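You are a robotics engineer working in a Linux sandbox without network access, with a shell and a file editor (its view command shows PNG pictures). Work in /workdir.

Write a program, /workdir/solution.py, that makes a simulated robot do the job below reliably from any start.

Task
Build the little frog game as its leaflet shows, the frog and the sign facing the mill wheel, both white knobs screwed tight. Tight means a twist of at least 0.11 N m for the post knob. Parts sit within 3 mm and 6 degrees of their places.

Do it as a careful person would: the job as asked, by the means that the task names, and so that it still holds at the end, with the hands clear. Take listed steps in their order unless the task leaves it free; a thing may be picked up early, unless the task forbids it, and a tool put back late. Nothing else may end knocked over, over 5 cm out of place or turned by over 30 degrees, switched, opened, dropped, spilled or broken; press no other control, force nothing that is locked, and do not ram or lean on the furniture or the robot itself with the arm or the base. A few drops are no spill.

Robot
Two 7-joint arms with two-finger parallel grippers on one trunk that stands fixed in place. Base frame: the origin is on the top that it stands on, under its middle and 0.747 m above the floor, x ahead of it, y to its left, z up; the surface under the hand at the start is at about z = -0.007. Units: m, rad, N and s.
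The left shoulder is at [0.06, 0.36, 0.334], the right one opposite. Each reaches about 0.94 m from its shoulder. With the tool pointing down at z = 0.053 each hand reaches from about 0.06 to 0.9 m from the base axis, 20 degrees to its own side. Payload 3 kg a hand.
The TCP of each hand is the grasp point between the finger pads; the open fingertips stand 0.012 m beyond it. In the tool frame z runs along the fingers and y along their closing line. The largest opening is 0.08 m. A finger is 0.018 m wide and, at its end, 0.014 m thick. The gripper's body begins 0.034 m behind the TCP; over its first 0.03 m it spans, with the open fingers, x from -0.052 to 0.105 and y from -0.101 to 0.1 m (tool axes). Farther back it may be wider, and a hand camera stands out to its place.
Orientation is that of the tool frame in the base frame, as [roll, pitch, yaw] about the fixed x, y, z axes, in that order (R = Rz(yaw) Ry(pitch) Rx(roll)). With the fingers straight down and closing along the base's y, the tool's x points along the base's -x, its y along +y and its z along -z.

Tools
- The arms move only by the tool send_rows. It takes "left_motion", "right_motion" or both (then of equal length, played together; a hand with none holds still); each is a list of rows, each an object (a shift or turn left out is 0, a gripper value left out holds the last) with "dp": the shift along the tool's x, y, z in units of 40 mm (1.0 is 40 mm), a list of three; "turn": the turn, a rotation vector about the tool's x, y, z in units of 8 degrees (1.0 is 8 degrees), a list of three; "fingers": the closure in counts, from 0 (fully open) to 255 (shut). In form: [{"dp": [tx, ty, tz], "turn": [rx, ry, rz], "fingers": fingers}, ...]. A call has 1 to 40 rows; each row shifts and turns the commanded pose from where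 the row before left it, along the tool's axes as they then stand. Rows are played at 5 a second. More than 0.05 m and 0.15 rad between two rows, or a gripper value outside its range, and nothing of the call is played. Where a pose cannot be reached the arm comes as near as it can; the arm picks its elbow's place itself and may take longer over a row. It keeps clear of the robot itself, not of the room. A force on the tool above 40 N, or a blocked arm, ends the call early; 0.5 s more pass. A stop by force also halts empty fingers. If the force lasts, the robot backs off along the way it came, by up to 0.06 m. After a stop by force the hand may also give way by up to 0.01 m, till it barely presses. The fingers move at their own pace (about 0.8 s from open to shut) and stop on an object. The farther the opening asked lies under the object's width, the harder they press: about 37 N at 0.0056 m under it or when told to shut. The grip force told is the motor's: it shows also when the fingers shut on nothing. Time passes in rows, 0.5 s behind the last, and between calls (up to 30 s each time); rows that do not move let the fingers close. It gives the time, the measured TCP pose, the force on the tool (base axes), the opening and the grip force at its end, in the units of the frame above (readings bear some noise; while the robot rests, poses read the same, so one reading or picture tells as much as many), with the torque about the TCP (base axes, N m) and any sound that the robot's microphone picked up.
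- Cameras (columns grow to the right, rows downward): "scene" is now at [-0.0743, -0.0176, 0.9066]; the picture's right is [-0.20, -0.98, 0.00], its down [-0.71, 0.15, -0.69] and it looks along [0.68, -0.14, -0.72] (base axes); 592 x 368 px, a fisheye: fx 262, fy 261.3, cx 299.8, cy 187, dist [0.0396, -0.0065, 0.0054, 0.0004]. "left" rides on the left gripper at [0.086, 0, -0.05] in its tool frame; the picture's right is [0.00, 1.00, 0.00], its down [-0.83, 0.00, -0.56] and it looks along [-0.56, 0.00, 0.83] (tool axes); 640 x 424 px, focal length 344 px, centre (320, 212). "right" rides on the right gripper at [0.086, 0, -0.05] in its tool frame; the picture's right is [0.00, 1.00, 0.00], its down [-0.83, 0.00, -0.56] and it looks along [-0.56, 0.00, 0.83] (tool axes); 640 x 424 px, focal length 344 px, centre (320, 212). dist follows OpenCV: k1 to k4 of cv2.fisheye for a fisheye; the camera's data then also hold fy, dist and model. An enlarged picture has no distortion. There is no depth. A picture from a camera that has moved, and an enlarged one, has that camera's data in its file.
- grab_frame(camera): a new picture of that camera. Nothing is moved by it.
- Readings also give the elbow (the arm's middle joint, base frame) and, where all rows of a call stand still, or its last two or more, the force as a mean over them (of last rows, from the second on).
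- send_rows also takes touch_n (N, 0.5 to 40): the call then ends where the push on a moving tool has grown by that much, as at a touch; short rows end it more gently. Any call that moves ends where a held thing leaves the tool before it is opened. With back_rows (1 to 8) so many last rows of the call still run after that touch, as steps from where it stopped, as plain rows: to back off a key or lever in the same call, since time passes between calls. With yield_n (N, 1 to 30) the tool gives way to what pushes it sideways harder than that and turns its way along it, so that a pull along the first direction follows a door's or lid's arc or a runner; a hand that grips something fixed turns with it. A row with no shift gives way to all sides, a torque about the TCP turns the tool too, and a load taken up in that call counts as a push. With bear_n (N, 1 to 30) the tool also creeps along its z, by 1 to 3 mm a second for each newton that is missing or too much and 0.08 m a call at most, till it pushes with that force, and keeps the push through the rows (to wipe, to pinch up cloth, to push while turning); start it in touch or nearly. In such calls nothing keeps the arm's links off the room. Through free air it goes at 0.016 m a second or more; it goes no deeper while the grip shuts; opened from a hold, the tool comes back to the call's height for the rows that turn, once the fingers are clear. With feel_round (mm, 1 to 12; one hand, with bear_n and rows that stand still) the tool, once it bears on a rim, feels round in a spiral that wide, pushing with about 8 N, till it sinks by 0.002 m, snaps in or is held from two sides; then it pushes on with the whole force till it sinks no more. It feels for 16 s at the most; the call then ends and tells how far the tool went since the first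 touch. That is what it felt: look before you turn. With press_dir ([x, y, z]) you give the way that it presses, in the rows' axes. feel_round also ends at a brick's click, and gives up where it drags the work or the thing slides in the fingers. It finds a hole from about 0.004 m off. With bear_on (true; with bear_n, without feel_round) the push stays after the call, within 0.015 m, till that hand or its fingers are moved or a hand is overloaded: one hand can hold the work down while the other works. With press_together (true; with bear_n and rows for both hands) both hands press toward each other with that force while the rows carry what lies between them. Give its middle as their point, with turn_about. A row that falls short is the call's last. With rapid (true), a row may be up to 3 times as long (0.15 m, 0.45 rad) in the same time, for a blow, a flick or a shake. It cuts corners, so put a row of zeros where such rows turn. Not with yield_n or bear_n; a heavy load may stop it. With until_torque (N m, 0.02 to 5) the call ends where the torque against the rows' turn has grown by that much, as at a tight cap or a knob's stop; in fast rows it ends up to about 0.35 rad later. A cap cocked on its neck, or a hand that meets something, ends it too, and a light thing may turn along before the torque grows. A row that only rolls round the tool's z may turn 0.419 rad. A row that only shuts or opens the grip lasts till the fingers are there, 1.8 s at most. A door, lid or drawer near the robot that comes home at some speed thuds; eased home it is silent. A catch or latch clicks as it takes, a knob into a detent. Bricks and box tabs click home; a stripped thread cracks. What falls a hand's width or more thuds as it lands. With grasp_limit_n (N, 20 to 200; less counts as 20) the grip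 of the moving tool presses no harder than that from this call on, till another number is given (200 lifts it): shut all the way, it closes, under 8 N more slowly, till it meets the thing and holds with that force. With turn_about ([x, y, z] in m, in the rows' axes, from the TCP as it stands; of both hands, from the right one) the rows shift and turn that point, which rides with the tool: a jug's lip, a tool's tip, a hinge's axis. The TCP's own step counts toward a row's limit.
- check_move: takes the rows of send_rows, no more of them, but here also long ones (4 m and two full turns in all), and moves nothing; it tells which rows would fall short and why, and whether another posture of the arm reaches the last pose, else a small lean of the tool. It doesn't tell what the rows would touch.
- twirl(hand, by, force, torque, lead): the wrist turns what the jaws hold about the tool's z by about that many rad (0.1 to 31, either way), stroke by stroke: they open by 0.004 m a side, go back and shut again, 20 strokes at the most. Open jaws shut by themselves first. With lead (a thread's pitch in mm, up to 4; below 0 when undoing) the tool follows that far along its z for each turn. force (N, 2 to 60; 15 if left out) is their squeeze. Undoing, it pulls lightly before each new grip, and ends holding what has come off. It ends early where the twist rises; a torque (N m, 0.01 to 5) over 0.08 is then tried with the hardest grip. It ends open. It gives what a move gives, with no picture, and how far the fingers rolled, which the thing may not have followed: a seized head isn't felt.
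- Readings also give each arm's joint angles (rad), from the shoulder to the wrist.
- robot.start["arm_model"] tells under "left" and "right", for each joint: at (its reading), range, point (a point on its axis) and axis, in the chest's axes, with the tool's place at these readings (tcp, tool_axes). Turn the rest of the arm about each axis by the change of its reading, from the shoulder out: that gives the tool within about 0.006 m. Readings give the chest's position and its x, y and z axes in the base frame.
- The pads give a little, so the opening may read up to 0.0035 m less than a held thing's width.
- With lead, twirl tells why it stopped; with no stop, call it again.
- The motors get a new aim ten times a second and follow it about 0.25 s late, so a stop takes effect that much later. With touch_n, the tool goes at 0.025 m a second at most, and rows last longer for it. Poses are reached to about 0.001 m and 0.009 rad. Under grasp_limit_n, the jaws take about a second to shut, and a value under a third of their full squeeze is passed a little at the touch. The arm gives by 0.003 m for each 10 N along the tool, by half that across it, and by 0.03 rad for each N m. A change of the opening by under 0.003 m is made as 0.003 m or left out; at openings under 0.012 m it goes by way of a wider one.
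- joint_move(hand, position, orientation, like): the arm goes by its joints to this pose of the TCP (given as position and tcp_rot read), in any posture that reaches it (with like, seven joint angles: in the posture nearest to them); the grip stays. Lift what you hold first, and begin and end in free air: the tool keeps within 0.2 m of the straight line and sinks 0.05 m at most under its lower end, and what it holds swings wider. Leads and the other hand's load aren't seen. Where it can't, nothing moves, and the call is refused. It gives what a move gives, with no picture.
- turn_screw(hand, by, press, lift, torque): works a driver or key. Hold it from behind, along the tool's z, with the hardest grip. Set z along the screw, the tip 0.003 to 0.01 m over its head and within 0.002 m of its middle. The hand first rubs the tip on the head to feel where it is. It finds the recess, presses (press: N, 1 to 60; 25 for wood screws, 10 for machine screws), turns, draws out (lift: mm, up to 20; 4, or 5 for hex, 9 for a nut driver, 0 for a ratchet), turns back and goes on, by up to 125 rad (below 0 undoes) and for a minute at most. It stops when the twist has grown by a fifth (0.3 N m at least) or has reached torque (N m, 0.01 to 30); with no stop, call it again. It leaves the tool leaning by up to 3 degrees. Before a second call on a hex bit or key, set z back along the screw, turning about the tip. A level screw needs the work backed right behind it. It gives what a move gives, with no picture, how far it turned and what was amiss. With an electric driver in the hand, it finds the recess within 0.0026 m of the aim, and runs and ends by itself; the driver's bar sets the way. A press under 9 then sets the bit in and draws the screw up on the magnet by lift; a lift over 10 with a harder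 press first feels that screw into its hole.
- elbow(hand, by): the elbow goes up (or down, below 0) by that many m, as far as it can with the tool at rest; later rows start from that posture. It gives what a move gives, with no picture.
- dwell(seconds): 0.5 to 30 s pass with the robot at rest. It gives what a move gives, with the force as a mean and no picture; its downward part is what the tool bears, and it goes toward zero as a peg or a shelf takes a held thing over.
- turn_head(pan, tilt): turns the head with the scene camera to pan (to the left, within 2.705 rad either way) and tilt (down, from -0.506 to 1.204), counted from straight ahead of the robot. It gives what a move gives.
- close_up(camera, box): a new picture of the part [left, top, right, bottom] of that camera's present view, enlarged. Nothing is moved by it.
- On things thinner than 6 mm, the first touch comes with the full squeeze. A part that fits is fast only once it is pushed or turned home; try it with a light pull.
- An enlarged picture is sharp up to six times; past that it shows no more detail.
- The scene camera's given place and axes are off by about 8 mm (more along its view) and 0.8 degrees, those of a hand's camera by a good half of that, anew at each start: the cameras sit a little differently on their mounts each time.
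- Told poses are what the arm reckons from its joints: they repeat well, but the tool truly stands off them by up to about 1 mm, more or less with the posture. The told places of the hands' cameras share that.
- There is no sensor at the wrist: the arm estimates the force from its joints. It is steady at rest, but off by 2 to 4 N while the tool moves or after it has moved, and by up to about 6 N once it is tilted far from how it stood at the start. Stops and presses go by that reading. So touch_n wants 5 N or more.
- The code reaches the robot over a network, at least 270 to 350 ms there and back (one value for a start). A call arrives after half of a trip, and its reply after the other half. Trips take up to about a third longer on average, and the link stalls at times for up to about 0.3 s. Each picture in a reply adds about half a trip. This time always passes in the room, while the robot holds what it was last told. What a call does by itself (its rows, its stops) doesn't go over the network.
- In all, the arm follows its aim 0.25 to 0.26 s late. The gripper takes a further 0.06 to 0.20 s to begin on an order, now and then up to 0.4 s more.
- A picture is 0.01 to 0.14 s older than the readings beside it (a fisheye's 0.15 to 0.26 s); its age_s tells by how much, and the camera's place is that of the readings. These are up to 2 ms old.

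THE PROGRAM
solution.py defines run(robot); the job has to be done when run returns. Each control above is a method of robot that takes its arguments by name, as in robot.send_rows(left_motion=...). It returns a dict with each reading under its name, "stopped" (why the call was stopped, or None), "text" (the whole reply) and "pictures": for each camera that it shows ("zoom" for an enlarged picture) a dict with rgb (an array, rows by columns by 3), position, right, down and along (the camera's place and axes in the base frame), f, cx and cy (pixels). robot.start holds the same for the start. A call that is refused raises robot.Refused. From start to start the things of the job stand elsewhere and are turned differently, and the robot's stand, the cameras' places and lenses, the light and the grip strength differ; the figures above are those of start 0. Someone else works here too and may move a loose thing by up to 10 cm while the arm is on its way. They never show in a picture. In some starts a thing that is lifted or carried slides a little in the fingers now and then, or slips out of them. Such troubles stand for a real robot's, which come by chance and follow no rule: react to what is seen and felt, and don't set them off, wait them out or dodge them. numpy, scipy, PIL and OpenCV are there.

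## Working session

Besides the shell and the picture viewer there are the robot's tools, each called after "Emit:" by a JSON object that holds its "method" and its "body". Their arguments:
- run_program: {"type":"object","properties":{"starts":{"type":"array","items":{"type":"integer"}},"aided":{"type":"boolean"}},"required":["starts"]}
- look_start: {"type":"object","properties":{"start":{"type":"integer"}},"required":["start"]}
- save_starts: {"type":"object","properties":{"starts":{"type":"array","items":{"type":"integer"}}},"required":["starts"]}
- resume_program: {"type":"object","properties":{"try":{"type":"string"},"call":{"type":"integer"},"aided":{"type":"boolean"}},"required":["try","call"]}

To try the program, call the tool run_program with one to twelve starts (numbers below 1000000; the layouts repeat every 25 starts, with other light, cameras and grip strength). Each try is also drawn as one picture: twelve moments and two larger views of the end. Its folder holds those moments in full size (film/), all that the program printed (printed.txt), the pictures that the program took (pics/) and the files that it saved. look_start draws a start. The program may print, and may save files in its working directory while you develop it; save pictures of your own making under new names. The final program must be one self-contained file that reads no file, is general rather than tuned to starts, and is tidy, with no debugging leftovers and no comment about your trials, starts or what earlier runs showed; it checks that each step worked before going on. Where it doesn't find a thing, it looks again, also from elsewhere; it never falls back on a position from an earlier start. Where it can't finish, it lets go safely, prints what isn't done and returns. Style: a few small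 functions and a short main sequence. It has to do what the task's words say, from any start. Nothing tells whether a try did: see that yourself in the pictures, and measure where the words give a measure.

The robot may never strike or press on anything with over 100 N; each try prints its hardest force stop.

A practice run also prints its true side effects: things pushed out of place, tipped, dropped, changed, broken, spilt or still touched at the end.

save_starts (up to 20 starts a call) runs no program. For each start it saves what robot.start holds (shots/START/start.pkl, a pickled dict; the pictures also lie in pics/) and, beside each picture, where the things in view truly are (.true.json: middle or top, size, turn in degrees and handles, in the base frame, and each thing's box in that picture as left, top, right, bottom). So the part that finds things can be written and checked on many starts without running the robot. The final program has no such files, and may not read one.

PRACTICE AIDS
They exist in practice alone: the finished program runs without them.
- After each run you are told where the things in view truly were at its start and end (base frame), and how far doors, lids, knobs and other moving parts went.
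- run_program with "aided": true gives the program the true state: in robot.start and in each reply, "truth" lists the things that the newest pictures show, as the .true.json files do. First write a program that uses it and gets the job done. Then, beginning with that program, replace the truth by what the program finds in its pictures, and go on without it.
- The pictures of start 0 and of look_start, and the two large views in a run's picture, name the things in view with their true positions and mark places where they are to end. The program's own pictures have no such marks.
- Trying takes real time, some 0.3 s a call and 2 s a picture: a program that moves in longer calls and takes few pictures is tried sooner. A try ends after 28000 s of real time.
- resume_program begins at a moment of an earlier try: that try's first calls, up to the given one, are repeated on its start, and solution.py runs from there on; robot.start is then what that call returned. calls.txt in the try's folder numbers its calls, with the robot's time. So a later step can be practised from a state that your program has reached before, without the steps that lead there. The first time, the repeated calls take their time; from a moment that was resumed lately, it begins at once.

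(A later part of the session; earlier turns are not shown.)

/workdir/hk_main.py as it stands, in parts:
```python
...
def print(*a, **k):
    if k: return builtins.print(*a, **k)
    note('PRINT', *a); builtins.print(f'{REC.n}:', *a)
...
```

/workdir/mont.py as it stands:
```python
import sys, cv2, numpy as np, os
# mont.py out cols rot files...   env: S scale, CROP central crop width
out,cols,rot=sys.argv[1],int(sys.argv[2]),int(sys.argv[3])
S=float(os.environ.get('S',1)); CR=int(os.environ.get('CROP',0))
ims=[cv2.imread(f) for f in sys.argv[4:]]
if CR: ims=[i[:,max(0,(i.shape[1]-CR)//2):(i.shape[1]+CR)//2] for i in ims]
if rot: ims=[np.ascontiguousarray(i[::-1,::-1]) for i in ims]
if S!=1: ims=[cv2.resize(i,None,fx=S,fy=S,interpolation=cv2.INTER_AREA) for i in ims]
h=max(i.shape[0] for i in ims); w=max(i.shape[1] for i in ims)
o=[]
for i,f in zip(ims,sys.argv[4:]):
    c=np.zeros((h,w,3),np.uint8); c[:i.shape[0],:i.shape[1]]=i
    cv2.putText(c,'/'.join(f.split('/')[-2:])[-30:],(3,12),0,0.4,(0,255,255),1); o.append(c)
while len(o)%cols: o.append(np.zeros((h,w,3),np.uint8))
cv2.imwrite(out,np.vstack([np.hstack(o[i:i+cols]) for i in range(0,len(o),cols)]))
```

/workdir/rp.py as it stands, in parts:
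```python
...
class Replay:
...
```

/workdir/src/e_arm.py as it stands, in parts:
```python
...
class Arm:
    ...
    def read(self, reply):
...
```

```bash
cd /workdir && cat src/h_work.py
```

```text
# ---------------------------------------------------------------- looking at a part closely

SNUG = (2 * MM, 2 * MM, 2 * MM, 0.004, 0.004, 0.006)
LOOSE = (5 * MM, 5 * MM, 5 * MM, 0.1, 0.1, 0.1)
PINCHED = (5 * MM, 0.7 * MM, 5 * MM, 0.006, 0.1, 0.006)


def look_closely(bench, arm, part, earlier):
    """Corrects the part's pose by a new picture from the hand and the earlier ones."""
    shape, others = part.kind.shape, bench.bodies(part)
    views = [*earlier, bench.look(arm.name, part.middle, shape.radius + 0.025)]
    pose, _ = refine(shape, part.pose, views, others)
    if slant(pose) < 3:
        pose, _ = refine(shape, frame(pose[:3, 3]) @ turn("z", heading(pose)), views, others, 2 * MM, LEVEL)
    marks = agreement(shape, refine(shape, pose, views[-1:], others, 2 * MM)[0], views[-1], others)
    if marks.sum() < 0.45 * len(marks):
        bench.mirages.append((part.kind, part.pose))
        part.lose()
        raise Trouble(f"the {part.kind.name} is not where it was seen")
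    part.pose = bench.settled(part.kind, pose)
    return views


def watch(bench, arm, part, pose, tool=None):
    """Brings an idle hand to where its camera sees the part at that pose, past the tool that holds it."""
    shape, cloud = part.kind.shape, bench.cloud(part)
    others = [(thing.kind.shape, thing.pose) for thing in bench.things(part)]
    others += [] if tool is None else [(hand_shape(round(bench.other(arm).opening / MM)), tool)]

    def cost(post):
        eye = post @ bench.eyes[arm.name]
        face_on = 0 if tool is None else abs(eye[:3, 2] @ tool[:3, 1])
        return arm.strain(post) / 2 - 3 * share_in_sight(shape, pose, [eye], others) - 2 * face_on

    posts = [bench.aimed(arm, apply(pose, shape.middle), *stance)
             for stance in itertools.product(range(30, 151, 20), (-15, -28), (0.36, 0.44))]
    posts = [post for post in posts if clearance(bench, cloud, post, swept_hand(0.08)) >= FAR]
    post = next(filter(arm.can_reach, sorted(posts, key=cost)[:8]), None)
    if post is not None:
        arm.fingers(0.08)
        arm.move(*route(bench, arm, post))


def all_views(bench, part, anchor=None):
    """Pictures of the part from all three cameras, each corrected by how it shows the anchor."""
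    views = []
    for camera in bench.lenses:
        view = bench.look(camera, part.middle - (0, 0, 0.015), part.kind.shape.radius + 0.04)
        view.doubt = 0.0006 * apart(view.pose, part.pose)
        if anchor:
            seen, score = refine(anchor.kind.shape, anchor.pose, [view], bench.bodies(anchor), 3 * MM, SNUG)
            view.pose = anchor.pose @ inv(seen) @ view.pose if score > 0.3 else view.pose
        views.append(view)
    return views


def check_hold(arm):
    if not arm.holds(replace(arm.grip, play=arm.grip.width)):
        part, arm.load = arm.load, None
        part.lose()
        raise Trouble(f"the {part.kind.name} slipped from the fingers")


def measure_hold(bench, arm, anchor=None):
    """Sees how the part lies in the fingers, where it may have slid or swung."""
    check_hold(arm)
    part, grip = arm.load, arm.grip
    views, fits = all_views(bench, part, anchor), []
    freedom = (PINCHED, grip.pose) if grip.width < 15 * MM else (LOOSE,)
    swings = range(-168, 181, 12) if part.kind.shape.radius < 0.05 else range(-36, 37, 6)
    for swing, slide in itertools.product(sorted(swings, key=abs), (0, 8 * MM)):
        start = arm.tool @ turn("y", swing) @ shift(z=slide) @ inv(grip.pose)
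        pose, score = refine(part.kind.shape, start, views, bench.bodies(part), 5 * MM, *freedom)
        fits.append((pose, score + 0.05 * (not fits) - 0.1 * (abs(swing) > 30)))
        if best_fit(fits)[1] > (0.75 if abs(swing) < 30 else 0.55):
            break
    pose, score = best_fit(fits)
    if score < 0.35:
        raise Trouble(f"the {part.kind.name} cannot be made out in the fingers")
    part.pose, arm.grip = pose, replace(grip, pose=inv(pose) @ arm.tool)


def sits_in(bench, seat, part):
    """Looks whether the part sits in the seat, the right way round."""
    kind, others = part.kind, bench.bodies(part)
    part.pose = seat.goal
    views = all_views(bench, part, seat.anchor)
    pose, score = best_fit([refine(kind.shape, seat.goal @ way, views, others, 5 * MM, LOOSE)
                            for way in kind.look_alikes])
    part.pose = lettered_side_front(pose, views, others) if kind is SIGN else pose
    if score < 0.45 or misfit(kind, part.pose, seat.goal) > 3.5 * MM:
        part.lose()
    return part.pose is not None


# ---------------------------------------------------------------- taking and setting down

def travel(bench, arm, tool):
    """Takes the hand over everything to the pose; a low elbow or a wound-up wrist may hold it up."""
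    for go in range(3):
        if go == 2:
            arm.untangle()
        arrived = arm.move(*route(bench, arm, tool))
        if arm.load:
            check_hold(arm)
        arm.raise_elbow()
        if arrived:
            return
    raise Trouble(f"the {arm.name} hand was stopped on its way")


def back_off(arm, distance=0.06):
    arm.move(arm.aim @ shift(z=-distance), step=15 * MM)


def let_go(arm, distance=0.06):
    arm.load = None
    arm.fingers(max(arm.opening + 10 * MM, 14 * MM))
    back_off(arm, distance)


def close_in(arm, tool, name):
    """Slides the open fingers round a part, gently."""
    arm.move(tool @ shift(z=5 * MM - STANDOFF), tool, step=4 * MM, touch_n=8)
    if apart(arm.tool, tool) > 4 * MM:
        back_off(arm)
        raise Trouble(f"the fingers met something on their way to the {name}")


def take(bench, part, hold):
    """Grips the part where it lies, or where the other hand offers it."""
    arm, grip, other = hold.arm, hold.grip, bench.other(hold.arm)
    arm.fingers(max(hold.opening, 14 * MM))
    views = [bench.look(camera, part.middle, part.kind.shape.radius + 0.03, MM)
             for camera in ["scene"] + [other.name] * (other.load is part)]
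    travel(bench, arm, part.pose @ grip.pose @ shift(z=-0.11))
    views = look_closely(bench, arm, part, views)
    arm.move(part.pose @ grip.pose @ shift(z=-STANDOFF), step=15 * MM)
    look_closely(bench, arm, part, views)
    close_in(arm, part.pose @ grip.pose, part.kind.name)
    arm.fingers(0)
    if not arm.holds(grip):
        let_go(arm)
        raise Trouble(f"the fingers missed the {part.kind.name}")
    arm.load, arm.grip = part, grip
    if other.load is part:
        let_go(other, 0.12)
        travel(bench, other, other.park)
    else:
        if part.kind is SIGN and slant(part.pose) > 30 and grip.final:
            arm.move(*[pose @ grip.pose for pose in stood_up(part)], step=5 * MM, touch_n=15)
        arm.move(shift(z=STANDOFF) @ arm.aim, step=5 * MM, touch_n=15)
    check_hold(arm)


def fetch(bench, part, way):
    """Gets the part into the hand and the grip with which the way ends."""
    bench.tried += way
    take(bench, part, way[0])
    for giving, taking in zip(way[1::2], way[2::2]):
        travel(bench, giving.arm, giving.tool)
        take(bench, part, taking)


def lower(arm, goal, height, touch_n=7):
    """Brings the load slowly to that height over the goal, or till it touches."""
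    return arm.move(shift(z=height) @ goal @ arm.grip.pose, step=2 * MM, touch_n=touch_n)


def set_aside(bench, part, way):
    arm, goal = way[-1].arm, way[-1].pose
    fetch(bench, part, way)
    travel(bench, arm, shift(z=0.03) @ goal @ arm.grip.pose)
    measure_hold(bench, arm)
    arm.move(shift(z=0.022) @ goal @ arm.grip.pose)
    lower(arm, goal, -1.5 * MM, touch_n=6)
    let_go(arm)


def lay_down(bench, arm):
    """Lays the load on the bare table: upright if the grip allows, else as it hangs in the fingers."""
    part, grip = arm.load, arm.grip
    part.pose = arm.tool @ inv(grip.pose)
    upright = max(part.kind.twins, key=lambda twin: slant(twin @ grip.pose))
    attitude = upright if slant(upright @ grip.pose) > 140 else DOWN @ inv(grip.pose)
    places = [shift(z=0.012) @ pose for pose in free_places(bench, part, attitude, [arm])]
    if way := best_way([[hold] for hold in holds_at(bench, part, places, [grip]) if hold.arm is arm]):
        bench.tried += way
        attempt(travel, bench, arm, shift(z=0.04) @ way[0].tool)
    if arm.load:
        arm.move(shift(z=bench.table + 0.014 - arm.aim[2, 3]) @ arm.aim, step=4 * MM, touch_n=6)
        let_go(arm)
        part.lose()


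def park(bench, arm):
    if apart(arm.aim, arm.park) > 0.01:
        travel(bench, arm, arm.park)
    if abs(arm.joints - PARKED_JOINTS).max() > 0.6:
        arm.untangle()


def stand_back(bench):
    """Empties the hands and parks them; tells whether both are parked."""
    for arm in sorted(bench.arms.values(), key=lambda arm: (bool(arm.load), -arm.aim[2, 3])):
        if arm.load:
            attempt(lay_down, bench, arm)
        attempt(park, bench, arm)
        if arm.opening < 0.07 and not arm.load:
            arm.fingers(0.08)
    return all(apart(arm.tool, arm.park) < 0.02 and not arm.load for arm in bench.arms.values())


# ---------------------------------------------------------------- filling the seats

TIGHT = 0.2
DITHER = [(0, 0), (0, 0), (1, 0), (-1, 0), (0, 1), (0, -1), (1, 1), (-1, -1), (1, -1), (-1, 1)]


def insert(bench, arm, goal, anchor):
    """Lowers the load into its seat, looks on the way whether it goes in, and lets go."""
    part, entry = arm.load, arm.load.kind.entry
    off_the_tall_post = frame(-0.01 * bench.case.pose[:3, 1] * (part.kind is SIDE))
    travel(bench, arm, off_the_tall_post @ shift(z=entry + 0.02) @ goal @ arm.grip.pose)
    watch(bench, bench.other(arm), part, shift(z=entry) @ goal, shift(z=entry) @ goal @ arm.grip.pose)
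    measure_hold(bench, arm, anchor)
    tool = goal @ arm.grip.pose
    if slant(tool) < 110 or gap_to(bench.cloud(part), tool, hand_boxes(arm.opening)) < -2 * MM:
        raise Trouble(f"the {part.kind.name} has swung too far in the fingers")
    for x, y in DITHER:
        mark = anchor.pose @ shift(x * MM, y * MM) @ inv(anchor.pose) @ goal
        arm.move(shift(z=entry + 3 * MM) @ mark @ arm.grip.pose, step=5 * MM)
        measure_hold(bench, arm, anchor)
        arm.move(shift(z=entry + 2 * MM) @ mark @ arm.grip.pose)
        lower(arm, mark, entry - 4.5 * MM)
        measure_hold(bench, arm, anchor)
        if misfit(part.kind, part.pose, shift(z=entry - 6 * MM) @ goal) < 4 * MM:
            if part.kind is not KNOB:
                lower(arm, goal, -2 * MM, touch_n=12)
            let_go(arm)
            return
    raise Trouble(f"the {part.kind.name} does not go in")


def screw_tight(bench, knob, goal, arms):
    """Turns a knob that sits on its stud till it has twice stood the twist."""
    holds = holds_at(bench, knob, [goal], FROM_THE_TOP)
    way = best_way([[hold] for hold in holds if hold.arm in arms])
    if not way:
        raise Trouble("the knob on its post is out of reach")
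    arm, tool, stops = way[0].arm, way[0].tool, 0
    arm.fingers(0.046)
    travel(bench, arm, tool @ shift(z=-STANDOFF))
    close_in(arm, tool, "knob")
    for torque in [TIGHT] * 6 + [0.75 * TIGHT] * 2:
        reply = bench.robot.twirl(hand=arm.name, by=12, force=15, torque=torque, lead=1.0)
        arm.start_afresh(reply)
        stops = stops + 1 if "torque" in (reply["stopped"] or "") else 0
        if stops == 2 or "nothing" in (reply["stopped"] or ""):
            break
        arm.move(shift(z=tool[2, 3] - arm.aim[2, 3]) @ arm.aim)
    back_off(arm)
    if stops < 2:
        knob.lose()
        raise Trouble("the knob did not come tight")


def clear_the_way(bench, part, places):
    """Moves the part, or the sign that stands in the hand's way, so that a better grip becomes possible."""
    sign = bench.sign
    if part.kind is SIDE and sign.pose is not None and direct_ways(pick_ups(bench, part, without=[sign]), places):
        if way := way_along_rack(bench):
            return set_aside(bench, sign, way)
    picks = pick_ups(bench, part)
    if part.kind in (FROG, KNOB) and (way := way_to_stand_free(bench, part, picks)):
        return set_aside(bench, part, way)
    way = way_to_lay_free(bench, part, picks)
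    if not way:
        bench.mirages.append((part.kind, part.pose))
        part.lose()
        raise Trouble(f"the {part.kind.name} cannot be gripped")
    fetch(bench, part, way)
    return lay_down(bench, way[0].arm)


def free_a_knob(bench):
    """Sets aside a knob that no hand would get at once the game is built; tells whether there was one."""
    for knob in bench.loose():
        if knob.kind is KNOB and knob.pose is not None:
            props = bench.props
            bench.props = props + finished_game(bench)
            shut_in = not best_way([[pick] for pick in pick_ups(bench, knob) if pick.cost < 5])
            bench.props = props
            if shut_in and (way := way_to_stand_free(bench, knob, pick_ups(bench, knob))):
                set_aside(bench, knob, way)
                return True
    return False


def fill(bench, seat):
    """One go at getting a part into the seat, or at making that possible."""
    kind = seat.kind
    survey(bench, kind)
    if kind in (SIDE, SIGN, SUN) and seat.tries < 4 and free_a_knob(bench):
        return
    parts = [part for part in bench.loose() if part.kind is kind and part.pose is not None]
    if not parts:
        raise Trouble(f"no {kind.name} is to be seen")
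    part = min(parts, key=lambda part: misfit(kind, part.pose, seat.goal))
    arms = list(bench.arms.values())
    if misfit(kind, part.pose, seat.goal) > (8.5 if kind is KNOB else 3.5) * MM:
        places = set_downs(bench, part, [seat.goal @ twin for twin in kind.twins])
        part, way = choose(bench, parts, places)
        if not way:
            clear_the_way(bench, part, places)
            return
        fetch(bench, part, way)
        insert(bench, way[-1].arm, way[-1].pose, seat.anchor)
        arms = [way[-1].arm]
    if kind is KNOB:
        screw_tight(bench, part, seat.goal, arms)
    if not sits_in(bench, seat, part):
        raise Trouble(f"the {kind.name} does not sit right")
    seat.part = part


def check_seats(bench):
    """Looks whether the fitted parts still sit in their seats, and from near by before giving one up."""
    track_case(bench)
    for seat in bench.seats:
        if seat.part and seat.anchor.pose is not None and not sits_in(bench, seat, seat.part):
            for arm in bench.arms.values():
                watch(bench, arm, seat.part, seat.goal)
            if not sits_in(bench, seat, seat.part):
                print(f"The {seat.kind.name} is no longer in its seat.")
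                seat.part = None
            stand_back(bench)


def run(robot):
    bench = Bench(robot)
    if any(attempt(get_ready, bench) and attempt(find_props, bench) for _ in range(3)):
        while bench.empty_seats() and (seat := bench.empty_seats()[0]).tries < 12:
            seat.tries += 1
            smooth = attempt(fill, bench, seat)
            if not stand_back(bench):
                break
            if not smooth or not bench.empty_seats():
                attempt(check_seats, bench)
    missing = [seat.kind.name for seat in bench.empty_seats()]
    print(f"Not fitted: {', '.join(missing)}." if missing else "The frog game is built.")
```

```bash
cd /workdir && cat src/f_survey.py; cat hk_main.py hk_drop.py build.py n.sh
```

```text
# ---------------------------------------------------------------- finding the case, adjusting the cameras

class Trouble(Exception):
    """A step did not go as planned."""


def attempt(step, bench, *arguments):
    """Does a step and tells whether it went without trouble."""
    try:
        step(bench, *arguments)
    except (Trouble, bench.robot.Refused) as trouble:
        print(f"Trouble: {trouble}.")
        return False
    return True


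def find_case(bench):
    view = bench.look("scene", (0.35, 0.05, 0.05), 0.42)
    known = bench.case.pose is not None
    table = bench.table if known else 0.0
    height = table + CASE.shape.core[2]
    spots = coloured_spots([view], CASE.shape.colours[0], [(0.1, 0.7), (-0.4, 0.5), (height, height)], 10 * MM)
    slack = ON_TABLE if known else (0.03, 0.03, 0.01, 0.02, 0.02, 0.3)
    fits = [refine(CASE.shape, guess, [view], reach=20 * MM, slack=slack)
            for guess in guesses(CASE.shape, CASE.usual, [view], spots, table)[:12]]
    pose, score = best_fit(fits)
    if score < 0.35:
        raise Trouble("the case is not to be seen")
    bench.case.pose = pose


def calibrate(bench, arm):
    """Looks at the case from four sides and works out how the hand's camera sits on its mount."""
    deck, sights = shift(z=DECK * MM), []
    centre = (bench.case.pose @ deck)[:3, 3]
    for yaw, tilt in ((10, 8), (90, 0), (170, 12), (90, 36)):
        arm.move(bench.aimed(arm, centre, yaw, tilt, 0.36))
        view = bench.look(arm.name, centre, 0.17, doubt=1e-6)
        rough, _ = refine(CASE.shape, bench.case.pose, [view], (), 25 * MM, (0.03, 0.03, 0.02, 0.01, 0.01, 0.05))
        seen, score = refine(CASE.shape, rough, [view], reach=4 * MM)
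        if score > 0.6:
            sights.append((view.pose, inv(view.pose) @ seen @ deck))
    arm.move(arm.park)
    if len(sights) < 3:
        raise Trouble(f"the {arm.name} camera does not show the case well")

    def case_pose(x):
        return frame(x[6:9]) @ turn("z", np.degrees(x[9]))

    def misses(x):
        gaps = [untwist(inv(case_pose(x) @ deck) @ eye @ twist(x[:6]) @ seen) for eye, seen in sights]
        return np.r_[np.ravel(gaps / np.repeat((0.3 * MM, 0.002), 3)), x[:6] / 0.01]

    rough = bench.case.pose
    start = np.r_[np.zeros(6), rough[:3, 3], np.arctan2(rough[1, 0], rough[0, 0])]
    best = least_squares(misses, start, x_scale=MM, loss="soft_l1").x
    bench.mounts[arm.name] = bench.mounts[arm.name] @ twist(best[:6])
    bench.case.pose = case_pose(best)


def get_ready(bench):
    """Parks the arms where they see the table, and ties all three cameras to the case."""
    bench.robot.turn_head(pan=0.05, tilt=1.1)
    for arm in bench.arms.values():
        arm.move(at_height(arm.aim, 0.4), arm.park)
    bench.lenses["scene"] = bench.robot.grab_frame(camera="scene")["pictures"]["scene"]
    find_case(bench)
    rough = bench.case.pose
    for arm in bench.arms.values():
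        calibrate(bench, arm)
    view = bench.look("scene", bench.case.middle, 0.2, doubt=1e-6)
    seen, score = refine(CASE.shape, rough, [view], reach=8 * MM)
    if score < 0.6:
        raise Trouble("the scene camera does not show the case well")
    bench.mounts["scene"] = bench.mounts["scene"] @ inv(view.pose) @ bench.case.pose @ inv(seen) @ view.pose


def track_case(bench):
    """Follows the case if it has been moved."""
    view = bench.look("scene", bench.case.middle, 0.2, doubt=1e-6)
    pose, score = refine(CASE.shape, bench.case.pose, [view], bench.bodies(bench.case), 4 * MM, ON_TABLE)
    before = bench.case.pose
    if score < 0.6:
        find_case(bench)
    else:
        bench.case.pose = pose
    for seat in bench.seats:
        if seat.part:
            seat.part.pose = bench.case.pose @ inv(before) @ seat.part.pose


# ---------------------------------------------------------------- finding the parts

PATCH = 0.18


def patches(bench):
    """The middles of the patches of table that are searched, those beside the case first."""
    offsets = [(0.04, 0.27), (0.04, -0.27), (0, 0)]
    offsets += [(x, y) for y in (-0.2, 0.2, -0.45, 0.45, 0) for x in (-0.1, 0.16)]
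    return [(*(bench.case.pose[:2, 3] + offset), bench.table + 0.03) for offset in offsets]


def from_afar(bench, point):
    """Pictures of a patch from the head and from the nearer parked hand."""
    hand = "left" if point[1] > bench.case.pose[1, 3] else "right"
    return [bench.look("scene", point, PATCH + 0.02, 1.2 * MM), bench.look(hand, point, PATCH - 0.01, 1.2 * MM)]


def from_above(bench, point):
    """Pictures of a patch from a hand that goes over it."""
    arm, views = bench.arms["left" if point[1] > bench.case.pose[1, 3] else "right"], []
    for tilt in (10, 45):
        tool = at_height(bench.aimed(arm, point, 70, tilt, 0.42), 0.32)
        arm.move(shift(x=max(0, 0.38 - tool[0, 3])) @ tool)
        views.append(bench.look(arm.name, point, PATCH + 0.02, MM))
    arm.move(arm.park)
    return views


def search(bench, part, downs, perch, point, views):
    """The pose of the part that best explains the pictures of a patch, and its score."""
    shape, others, eyes = part.kind.shape, bench.bodies(part), [view.pose for view in views]
    region = [(point[0] - PATCH, point[0] + PATCH), (point[1] - PATCH, point[1] + PATCH),
              (bench.table + 3 * MM, bench.table + 0.115 + perch)]
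    spots = coloured_spots(views, shape.colours[0], region, shape.grain)
    spots = spots[np.any([in_plain_sight(spots, eye, others, shape.colours[0]) for eye in eyes], axis=0)]
    on_case = (abs(apply(inv(bench.case.pose), spots)[:, :2]) < CASE.shape.bounds[1, :2]).all(1)
    starts = [seat.goal @ way for seat in bench.empty_seats()[:1] if seat.kind is part.kind
              for way in part.kind.look_alikes]
    starts += guesses(shape, downs, views, spots, bench.table + on_case * DECK * MM, perch)[:300]
    fits, tried = [], []
    for start in starts:
        core = apply(start, shape.core)
        fresh = len(tried) < 24 and sum(np.linalg.norm(core - old) < 4 * shape.grain for old in tried) < 8
        if fresh and share_in_sight(shape, start, eyes, others) > 0.35:
            tried.append(core)
            pose, score = refine(shape, start, views, others, 2.2 * shape.grain)
            doubts = sum(kind is part.kind and misfit(kind, pose, old) < 8 * MM for kind, old in bench.mirages)
            fits.append((pose, score * min(1, 1.6 * share_in_sight(shape, pose, eyes, others)) - 0.06 * doubts))
    return best_fit(fits)


def hunt(bench, part, pictures, keen):
    """Searches for a part where it is likeliest first; if keen, in the end everywhere and in any attitude."""
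    points = patches(bench)
    near = points[:3] if part.lost_at is None else [(*part.lost_at[:2], bench.table + 0.03)]
    usual, fallen, anyhow = part.kind.usual, part.kind.fallen, any_way_up(part.kind)
    rounds = [(from_afar, near[:2], usual, 0.78), (from_afar, near, [*usual, *fallen], 0.76 if keen else 0.66)]
    if keen:
        rounds += [(from_afar, near, anyhow, 0.7), (from_above, near, anyhow, 0.64),
                   (from_afar, points, [*usual, *fallen], 0.62), (from_above, points[:3], anyhow, 0.5)]
    fits = []
    for source, where, downs, enough in rounds:
        perch = 0.04 if downs is anyhow else 0.01
        fits = [(pose, score + 0.02) for pose, score in fits]
        fits += [search(bench, part, downs, perch, point, pictures(source, point)) for point in where]
        pose, score = best_fit(fits)
        if score > enough:
            return bench.settled(part.kind, pose)
    return None


def survey(bench, wanted=None):
    """Checks where the loose parts are, and searches for those that are not where they were."""
    track_case(bench)
    points = patches(bench)
    pictures = functools.cache(lambda source, point: source(bench, point))

    def pictures_of(part):
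        return pictures(from_afar, min(points, key=lambda p: max(np.abs(part.middle - p).max(), PATCH - 0.05)))

    for part in bench.loose():
        if part.pose is not None:
            pose, score = refine(part.kind.shape, part.pose, pictures_of(part), bench.bodies(part), 4 * MM)
            if score < (0.55 if misfit(part.kind, pose, part.pose) < 4 * MM else 0.78):
                part.lose()
            else:
                part.pose = bench.settled(part.kind, pose)
    for part in bench.loose():
        if part.pose is None:
            part.pose = hunt(bench, part, pictures, keen=part.kind is wanted)
    if bench.sign.pose is not None and bench.sign in bench.loose():
        bench.sign.pose = lettered_side_front(bench.sign.pose, pictures_of(bench.sign), bench.bodies(bench.sign))


def find_props(bench):
    """Finds the leaflets, and the board and the rack by the parts that stand in them."""
    bench.props = []
    survey(bench)
    view = bench.look("scene", (0.5, 0.05, 0.1), 0.62)
    height = bench.table + LEAFLET.shape.core[2]
    spots = coloured_spots([view], LEAFLET.shape.colours[0], [(0.4, 0.85), (-0.6, 0.7), (height, height)], 15 * MM)
    fits = [refine(LEAFLET.shape, guess, [view], bench.bodies(), 30 * MM, ON_TABLE)
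            for guess in guesses(LEAFLET.shape, LEAFLET.usual, [view], spots, bench.table)[:16]]
    for pose, score in sorted(fits, key=lambda fit: -fit[1]):
        leaflet = Thing(LEAFLET, pose)
        if score > 0.45 and all(np.linalg.norm(leaflet.middle - prop.middle) > 0.3 for prop in bench.props):
            bench.props.append(leaflet)
    stands = [(BOARD, [(WHEEL, 0, -5), (SUN, 55, 65), (BRIDGE, 55, -71), (BRIDGE, -55, -71)]),
              (RACK, [(SIGN, 0, 60), (SIDE, 0, -60)])]
    for kind, seats in stands:
        starts = [shift(*part.pose[:2, 3], bench.table) @ turn("z", heading(part.pose)) @ way @ shift(-x * MM, -y * MM)
                  for seated, x, y in seats for part in bench.things() if part.kind is seated for way in BOTH_WAYS]
        if starts:
            views = from_afar(bench, np.mean(starts, 0)[:3, 3])
            fits = [refine(kind.shape, start, views, bench.bodies(), 4 * MM, ON_TABLE) for start in starts]
            support = [score + 0.3 * sum(apart(pose, start) < 8 * MM for start in starts) for pose, score in fits]
            bench.props.append(Thing(kind, fits[np.argmax(support)][0]))
IMG, FITS = [], []
def _refine_hook(r, shape, start, views, others=(), *a, **k):
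    IMG[:] = [(shape, r, views, others)]; FITS.append((shape, r))
wrap('refine', after=_refine_hook)
def _save(tag, items, views, others):
    ims = [overlay(v, items, others) for v in views]
    ims = [cv2.resize(i, None, fx=424 / i.shape[0], fy=424 / i.shape[0], interpolation=cv2.INTER_AREA) for i in ims]
    cv2.imwrite(f'd{REC.n:04d}_{tag}.jpg', np.hstack([i[:, max(0, i.shape[1] // 2 - 240):i.shape[1] // 2 + 240] for i in ims]))
GOAL, PRE = [np.eye(4)], [None]
def always(name, before, after):
    f = globals()[name]
    def g(*a, **k):
        before(*a, **k)
        try: return f(*a, **k)
        finally: after(*a, **k)
    globals()[name] = g
def _pre(part):
    PRE[0] = part.pose; FITS.clear()
def _report(tag, part, goal, anchor, change=True):
    fits = [r for sh, r in FITS if sh is part.kind.shape]
    if not fits: return
    pose, score = best_fit(fits); _, _, views, others = IMG[0]
    pose = pose if part.pose is None else part.pose
    items = [(part.kind.shape, pose)] + ([(anchor.kind.shape, anchor.pose)] if anchor else [])
    _save(tag[0], items, views, list(others) + items[:1])
    note('  ', tag, show(inv(goal) @ pose), *(['ch', show(inv(PRE[0]) @ pose)] if change else []), round(score, 2), len(fits), 'LOST' * (part.pose is None))
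LOAD = [None]
always('measure_hold', lambda b, arm, anchor=None: (LOAD.__setitem__(0, arm.load), _pre(arm.load)), lambda b, arm, anchor=None: _report('meas', LOAD[0], GOAL[0], anchor))
always('sits_in', lambda b, seat, part: _pre(part), lambda b, seat, part: _report('sits ' + part.kind.name, part, seat.goal, seat.anchor, False))
def _looked(bench, arm, part, earlier):
    _, r, _, others = IMG[0]; pose = r[0] if part.pose is None else part.pose
    _save('l', [(part.kind.shape, pose)], [*earlier, IMG[0][2][-1]], others); note('   look', show(pose), 'ch', show(inv(PRE[0]) @ pose), round(r[1], 2))
always('look_closely', lambda b, a, p, e: _pre(p), _looked)
wrap('search', after=lambda r, b, part, downs, perch, point, views: b.props and note('  search', part.kind.name, len(downs), np.round(point[:2], 2), show(r[0]), round(r[1], 2)))
wrap('find_props', after=lambda r, b: [note('  at', t.kind.name, show(t.pose)) for t in (b.case, *b.parts, *b.props)])
wrap('take', before=lambda b, part, u: note('TAKE', part.kind.name, u.arm.name, 'cost', round(u.cost, 1), 'grip', show(u.grip.pose), 'lean', round(180 - slant(u.tool)), 'open', round(u.opening * 1000)),
     after=lambda r, b, part, u: note('   held', u.arm.opening))
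def _goal(goal):
    GOAL[0] = goal; note('GOAL', show(goal))
wrap('insert', before=lambda b, arm, goal, anchor: _goal(goal)); wrap('set_aside', before=lambda b, part, way: (note('ASIDE'), _goal(way[-1].pose)))
_unt = Arm.untangle
def _untangle(self):
    note('UNTANGLE', self.name, self.joints, show(self.tool)); _unt(self)
Arm.untangle = _untangle
wrap('lay_down', before=lambda b, arm: note('LAY'))
wrap('watch', after=lambda r, b, arm, *a: note('   watch', arm.name, show(arm.tool)))
wrap('lower', after=lambda r, arm, goal, height, *a, **k: note('   lower', round(height * 1000, 1), r, 'at', show(inv(goal) @ arm.tool @ inv(arm.grip.pose)), 'F', LOG[-1][3][arm.name + '_ft_force']))
def _fill(b, seat):
    note('SNAP', len(SNAPS), seat.kind.name); SNAPS.append(snapshot(b))
wrap('fill', before=_fill)
import builtins, warnings
warnings.simplefilter('ignore')
def print(*a, **k):
    if k: return builtins.print(*a, **k)
    note('PRINT', *a); builtins.print(f'{REC.n}:', *a)
def dev_run(robot):
    if STATE:
        bench = restore(robot, STATE)
        globals().update(Bench=lambda robot: bench, get_ready=lambda b: None, find_props=lambda b: None)
    real_run(robot)
RNG = None
DROPS = {}
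_move = Arm.move
def _dropping(self, *poses, step=0.035, **options):
    global RNG
    RNG = RNG or np.random.default_rng(int(self.robot.start['pictures']['scene']['rgb'].sum()) + SEED if self.robot.start.get('pictures') else 1)
    way = self.between([self.aim, *poses], step)
    if self.load and step == 0.035 and len(way) > 8 and not DROPS.get(id(self.load)):
        DROPS[id(self.load)] = 1
        if RNG.random() < PDROP.get(self.load.kind.name, PDROP['']):
            k = RNG.integers(2, min(len(way), 39))
            rows = self.rows(way[:k + 1]); rows[self.name + '_motion'][k - 1]['fingers'] = int(max(0, 255 * (1 - (self.opening + 0.012) / 0.08)))
            note('DROP', self.load.kind.name, show(way[k] @ inv(self.grip.pose)))
            self.robot.send_rows(**rows)
            self.start_afresh(self.robot.send_rows(**{self.name + '_motion': [{'fingers': 255}]}))
            return False
    return _move(self, *poses, step=step, **options)
Arm.move = _dropping
PDROP, SEED = {'': 0.5}, 0
"""build.py final | build.py hooks.py [run snapindex]"""
import sys, glob, pickle, base64
src=''.join(open(f).read() for f in sorted(glob.glob('src/*.py')))
if sys.argv[1]!='final':
    h=open('harness.py').read().replace('#HOOKS#',''.join(open(f).read() for f in sys.argv[1].split(',')))
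    if len(sys.argv)>2:
        s=pickle.load(open(f'runs/{sys.argv[2]}/log.pkl','rb'))['snaps'][int(sys.argv[3])]
        print('resume at call',s['n'])
        h=h.replace('#STATE#',f"STATE = pickle.loads(base64.b64decode({base64.b64encode(pickle.dumps(s))!r}))")
    src+=h
open('solution.py','w').write(src)
compile(src,'solution.py','exec')
print(len(src.splitlines()),'lines')
#!/bin/bash
# n.sh run from to
awk -v a=$2 -v b=$3 '{s=$0; sub(/^\[ */,"",s); n=s+0; if(n>=a&&n<=b) print}' /workdir/runs/$1/notes.txt | sed -E 's/ +/ /g; s/ c ?[0-9]+\]/]/; s/\[ /[/g; s/ \]/]/g; s/; the commanded pose.*(heard|$)/ \1/; s/the force on the tool changed by as much as was asked/TOUCH/; s/send_rows stopped in //' | cut -c1-170
```

```bash
cd /workdir && ./n.sh 014_start10 172 280; cat mv.py; ls runs/014_start10 | head -30
```

```text
[172 339s] SNAP 3 bridge
[180 339s] TAKE bridge right cost 4.3 grip [4.2 0. 39.2] [180. -45. 180.] lean 34 open 30
[184 353s] look [245.8 -358.2 -1.3] [-2.7 -18.8 -29.8] ch [2.4 -0.8 3.] [-1.4 -8.1 0.1] 0.88
[186 358s] look [245.5 -359.6 -2.1] [-3.3 -16.9 -29.8] ch [0.2 -1.4 -0.9] [-0.5 1.9 0.1] 0.94
[189 366s] held 0.014
[189 366s] GOAL [287.6 58.8 50.6] [0. -0. 88.3]
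[196 383s] watch left [425.6 138.3 311.6] [179.9 15. 29.8]
[199 383s] meas [-14.7 1.1 37.] [0.2 26.1 0.2] ch [-14.6 0.3 4.7] [0. 26. -0.] 0.83 9 
[203 387s] meas [0.7 0.5 15.5] [0.3 0.5 0.1] ch [0.4 -0.2 -0.3] [-0. 0.5 0.] 0.89 1 
[205 391s] lower 7.5 True at [-0.3 0.2 7.5] [-0.2 -0.3 0.1] F [1.0, 0.0, 0.9]
[208 391s] meas [0.2 0.2 7.7] [-0.2 -0.7 0.1] ch [0.5 0. 0.2] [-0. -0.5 0.] 0.9 1 
[209 394s] lower -2.0 True at [0. -0.1 -1.9] [-0.2 -0.3 0.1] F [-0.2, -0.7, 2.2]
[214 397s] sits bridge [-0. 0.4 -0.] [-0.1 -0. 0.5] 0.04 1 LOST
[214 397s] PRINT Trouble: the bridge does not sit right.
[217 411s] UNTANGLE right [-2.86 0.65 2.36 2.2 -0.23 1.52 -1.92] [379.1 -599.4 439.5] [180. 13. -90.]
[225 419s] sits frog [0.9 -0.3 -0.1] [0.7 -0.3 0.] 0.73 2 
[228 419s] sits mill wheel [0.7 0.5 -0.1] [-15.1 0. -0.1] 0.79 3 
[231 419s] sits bridge [0.4 0.3 0.4] [0.2 -0.2 0.1] 0.95 1 
[231 419s] SNAP 4 bridge
[238 419s] search sign 1 [0.42 0.25] [330.9 417. -11.7] [-10.1 -6.5 -96.6] 0.4
[238 419s] search sign 2 [0.42 0.25] [330.9 417. -11.7] [-10.1 -6.5 -96.6] 0.4
[240 419s] search side panel 1 [0.3 0.26] [361.8 427.9 43.6] [-6.8 -24.7 91.4] 0.43
[240 419s] search side panel 2 [0.3 0.26] [355.1 418.4 53.3] [-3.6 0.2 79.3] 0.39
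[242 419s] search side panel 1 [0.36 0.26] [354. 412.2 53.4] [-3.7 0.1 79.3] 0.35
[242 419s] search side panel 2 [0.36 0.26] [354. 412.2 53.4] [-3.7 0.1 79.3] 0.35
[244 419s] search knob 1 [0.33 -0.38] None 0.0
[244 419s] search knob 4 [0.33 -0.38] [147.3 -426.3 13.9] [-84.6 -0.1 -177.4] 0.29
[246 419s] search knob 1 [0.34 -0.23] None 0.0
[246 419s] search knob 4 [0.34 -0.23] None 0.0
[248 419s] search sun 1 [0.4 -0.36] None 0.0
[248 419s] search sun 4 [0.4 -0.36] None 0.0
[250 419s] search bridge 2 [0.29 0.06] [303.5 -8.5 9.] [-77.8 -17.2 63.4] 0.84
[252 419s] TAKE bridge left cost 3.3 grip [23. -7.7 9.9] [-0. 75. 90.] lean 32 open 22
[257 464s] look [302.9 -7.8 12.3] [-77.6 -17.4 63.5] ch [1.4 -2.8 1.5] [0.2 -0.2 -0.1] 0.8
[259 466s] look [302.9 -7.5 12.8] [-77.7 -17.6 63.4] ch [0.4 -0.3 0.2] [-0.1 0.1 -0.2] 0.72
[260 470s] stop: row 12 (left hand): TOUCH 
[261 472s] PRINT Trouble: the fingers met something on their way to the bridge.
[268 481s] sits frog [1. -0.2 -0.1] [0.8 -0.6 0.4] 0.74 2 
[271 481s] sits mill wheel [0.7 0.6 -0.1] [-15.1 0. -0.1] 0.81 3 
[274 481s] sits bridge [0.4 0.3 0.4] [0.2 -0.2 0.1] 0.95 1 
[274 481s] SNAP 5 bridge
[279 481s] search sign 1 [0.42 0.25] [330.5 415.3 -11.5] [-10.2 -6.4 -96.7] 0.41
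[279 481s] search sign 2 [0.42 0.25] [382.7 428.3 3.3] [16.4 -0.7 79.] 0.36
"""mv.py run a b: the moves between two calls"""
exec(open('rp.py').read())
r=Replay(sys.argv[1])
for n,e in r.log.items():
    if int(sys.argv[2])<=n<=int(sys.argv[3]) and e[1] in('send_rows','elbow','joint_move'):
        rep=e[3]; h=e[2].get('hand') or [k for k in e[2] if 'motion' in k][0].split('_')[0]
        if isinstance(rep,str): print(n,rep); continue
        ex=[l for l in rep['text'].splitlines() if not l.startswith(('left_','right_','time_s','chest','head','left joints allow','right joints allow','stops so'))]
        print(n,h[0],e[1][:5],len(e[2].get(h+'_motion',[])),np.round(rep[h+'_position'],3)*1000,np.round(np.degrees(rep[h+'_tcp_rot'])),np.round(rep[h+'_joint angles'],2),' '.join(ex).replace(h+' hand out of reach, approached as far as the arm can','OOR')[:110])
calls.txt
d0048_l.jpg
d0050_l.jpg
d0060_m.jpg
d0064_m.jpg
d0069_m.jpg
d0075_s.jpg
d0093_l.jpg
d0095_l.jpg
d0105_m.jpg
d0109_m.jpg
d0114_m.jpg
d0120_s.jpg
d0140_l.jpg
d0142_l.jpg
d0152_m.jpg
d0156_m.jpg
d0161_m.jpg
d0167_s.jpg
d0184_l.jpg
d0186_l.jpg
d0199_m.jpg
d0203_m.jpg
d0208_m.jpg
d0214_s.jpg
d0225_s.jpg
d0228_s.jpg
d0231_s.jpg
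d0257_l.jpg
d0259_l.jpg
```

```bash
cd /workdir && python mv.py 014_start10 186 232 | cut -c1-220
```

```text
187 r send_ 12 [ 240. -353.   36.] [-176.  -28.  147.] [-1.51 -0.75  1.87  2.94  1.27  1.11 -0.42] 
188 r send_ 1 [ 240. -353.   36.] [-176.  -28.  147.] [-1.51 -0.75  1.87  2.94  1.27  1.11 -0.42] 
189 r send_ 9 [ 239. -354.   82.] [-176.  -28.  147.] [-1.26 -0.78  1.54  3.    1.1   1.23 -0.34] 
190 r send_ 30 [287.  46. 181.] [-176.  -43.  -98.] [-0.9  -0.88  1.9   1.95  0.38  1.57 -0.74] OOR: row 28 (row 28: the arm would meet the other arm; short by 0.017 m and 0.087 rad)
191 r elbow 0 [287.  46. 181.] [-176.  -43.  -98.] [-1.38 -0.46  2.49  1.96 -0.03  1.49 -0.37] OOR: row 1
192 r send_ 4 [287.  63. 122.] [180. -45. -91.] [-1.34 -0.68  2.45  1.88  0.09  1.45 -0.52] 
193 r elbow 0 [287.  63. 122.] [180. -45. -91.] [-1.59 -0.58  2.74  1.88 -0.07  1.45 -0.39] OOR: row 1
195 l send_ 1 [380. 600. 440.] [180.  13.  90.] [-0.55 -0.42 -0.15  2.2   0.12  1.5  -2.26] 
196 l send_ 17 [426. 138. 312.] [180.  15.  30.] [ 0.01 -0.28  0.42  2.38  0.35  1.2  -2.37] 
200 r send_ 4 [288.  61. 106.] [180. -19. -92.] [-1.36 -0.41  2.48  2.24  0.16  0.88 -0.54] 
204 r send_ 1 [288.  60. 104.] [180. -19. -92.] [-1.36 -0.41  2.48  2.25  0.16  0.87 -0.54] 
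205 r send_ 4 [287.  59.  98.] [-180.  -18.  -92.] [-1.36 -0.42  2.48  2.26  0.17  0.84 -0.54] 
209 r send_ 5 [288.  60.  88.] [-180.  -19.  -92.] [-1.37 -0.45  2.49  2.25  0.18  0.84 -0.55] 
210 r send_ 1 [288.  60.  88.] [-180.  -19.  -92.] [-1.37 -0.45  2.49  2.25  0.18  0.84 -0.55] 
211 r send_ 4 [289.  79. 145.] [-180.  -19.  -92.] [-1.31 -0.36  2.42  2.19  0.12  0.98 -0.51] 
215 l send_ 17 [380. 601. 440.] [180.  13.  90.] [-0.57 -0.41 -0.13  2.2   0.13  1.5  -2.28] 
216 r send_ 26 [ 378. -600.  440.] [-180.   13.  -90.] [-2.26  1.24  2.19  2.14 -0.7   1.83 -1.42] 
217 r elbow 0 [ 379. -599.  440.] [180.  13. -90.] [-2.86  0.65  2.36  2.2  -0.23  1.52 -1.92] OOR: row 1
218 r send_ 1 [ 379. -600.  440.] [180.  13. -90.] [-2.86  0.65  2.35  2.2  -0.23  1.52 -1.92] 
219 r joint 0 [ 380. -600.  440.] [-180.   13.  -90.] [-0.7  -0.41 -0.03  2.2   0.16  1.51 -2.32] 
220 r send_ 1 [ 380. -600.  440.] [-180.   13.  -90.] [-0.7  -0.41 -0.03  2.2   0.16  1.51 -2.32] 
```

```bash
cd /workdir && S=0.7 python mont.py v/a.png 1 0 runs/014_start10/d0208_m.jpg runs/014_start10/d0214_s.jpg runs/014_start10/d0231_s.jpg; ls runs/014_start10/film; ./n.sh 014_start10 0 40 | grep ' at '
```

```text
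00_0s.png
01_45s.png
02_136s.png
03_189s.png
04_267s.png
05_377s.png
06_583s.png
07_807s.png
08_1057s.png
09_1234s.png
10_1449s.png
11_1606s.png
[36 59s] at case [340.5 -12.8 -9.4] [-0. 0. -91.7]
[36 59s] at sign [417.9 254.1 1.3] [0.3 -0.1 -91.6]
[36 59s] at side panel [297.3 257.5 1.7] [0.1 -0.3 -91.6]
[36 59s] at side panel [357.3 255.7 1.5] [0.3 -0.4 -91.7]
[36 59s] at knob [328.1 -377.1 -0.2] [1.6 1. -179.3]
[36 59s] at knob [339.7 -233.5 -0.3] [1.3 3.4 167.6]
[36 59s] at frog [452.6 -232.1 0.3] [1.7 1.4 -31.1]
[36 59s] at sun [399.7 -364. -0.2] [0.6 -0.6 82.2]
[36 59s] at mill wheel [338.5 -299.4 22.9] [-15.9 5.4 79.1]
[36 59s] at bridge [277.6 -204.8 0.] [-0.1 -0. -169.4]
[36 59s] at bridge [245.6 -357.6 -4.6] [-1.4 -10.9 -30.4]
[36 59s] at leaflet [552.7 -289. -9.4] [-0. -0. -91.6]
[36 59s] at leaflet [511.7 282.5 -9.4] [-0. 0. -92.3]
[36 59s] at figure board [343.9 -298.9 -9.4] [0. -0. -98.6]
[36 59s] at panel rack [358.4 255.7 -9.4] [-0. -0. -91.6]
```

View /workdir/v/a.png

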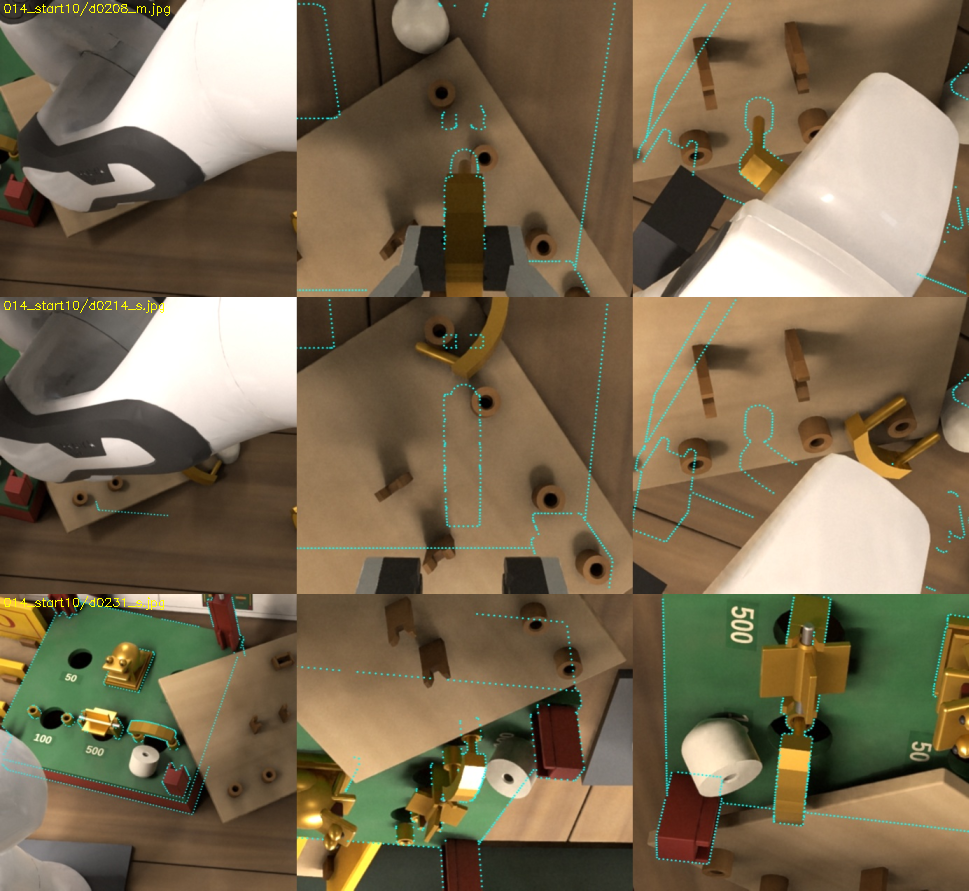

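```bash
cd /workdir && S=0.7 python mont.py v/a.png 1 0 runs/014_start10/d0186_l.jpg runs/014_start10/d0199_m.jpg; cat > ff.py <<'E'
"""ff.py run a b: forces"""
exec(open('rp.py').read())
r=Replay(sys.argv[1])
for n,e in r.log.items():
    if int(sys.argv[2])<=n<=int(sys.argv[3]) and e[1] in('send_rows','elbow','joint_move','twirl'):
        rep=e[3]; h=e[2].get('hand') or [k for k in e[2] if 'motion' in k][0].split('_')[0]
        if isinstance(rep,str): print(n,rep); continue
        print(n,h[0],e[1][:5],len(e[2].get(h+'_motion',[])),e[2].get('touch_n'),np.round(rep[h+'_position'],3)*1000,rep[h+'_ft_force'],rep[h+'_ft_torque'],rep[h+'_grip_width'],rep['stopped'],[l for l in rep['text'].splitlines() if 'heard' in l or 'sound' in l])
E
python ff.py 014_start10 180 212
```

```text
181 r send_ 1 None [ 380. -600.  440.] [-0.3, -1.6, 1.0] [0.29, -0.11, 0.11] 0.0305 None []
183 r send_ 26 None [ 297. -384.  125.] [-1.0, -2.4, 1.9] [0.5, -0.14, -0.09] 0.0305 None []
185 r send_ 5 None [ 258. -362.   78.] [-1.5, -2.5, 1.1] [0.47, -0.12, -0.1] 0.0305 None []
187 r send_ 12 8 [ 240. -353.   36.] [0.6, -1.7, 2.1] [0.25, 0.0, 0.1] 0.0305 None []
188 r send_ 1 None [ 240. -353.   36.] [0.7, -1.4, 2.3] [0.23, -0.03, 0.13] 0.0138 None []
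189 r send_ 9 15 [ 239. -354.   82.] [0.1, -2.6, -2.3] [0.42, 0.16, -0.12] 0.014 None []
190 r send_ 30 None [287.  46. 181.] [0.3, 0.6, 0.8] [0.31, 0.02, 0.0] 0.0138 None []
191 r elbow 0 None [287.  46. 181.] [1.1, 1.4, 0.9] [0.26, 0.13, -0.01] 0.0138 None []
192 r send_ 4 None [287.  63. 122.] [-1.3, 1.7, 0.6] [0.22, 0.03, 0.28] 0.0138 None []
193 r elbow 0 None [287.  63. 122.] [-0.4, 3.8, 1.5] [0.17, 0.04, 0.19] 0.0138 None []
195 l send_ 1 None [380. 600. 440.] [-0.9, 0.4, 0.1] [-0.07, -0.19, -0.06] 0.0799 None []
196 l send_ 17 None [426. 138. 312.] [0.3, 1.3, 1.6] [-0.23, -0.15, 0.03] 0.0799 None []
200 r send_ 4 None [288.  61. 106.] [1.4, 1.7, 1.2] [0.05, 0.18, 0.03] 0.0138 None []
204 r send_ 1 None [288.  60. 104.] [1.4, 0.6, 1.6] [0.2, 0.2, 0.08] 0.0138 None []
205 r send_ 4 7 [287.  59.  98.] [1.0, 0.0, 0.9] [0.28, 0.07, 0.11] 0.0138 None []
209 r send_ 5 12 [288.  60.  88.] [-0.2, -0.7, 2.2] [0.36, -0.06, 0.08] 0.0138 None []
210 r send_ 1 None [288.  60.  88.] [-0.3, -0.7, 2.9] [0.36, -0.08, 0.06] 0.0238 None []
211 r send_ 4 None [289.  79. 145.] [-0.2, -0.4, 0.6] [0.17, -0.04, 0.04] 0.0238 None []
```

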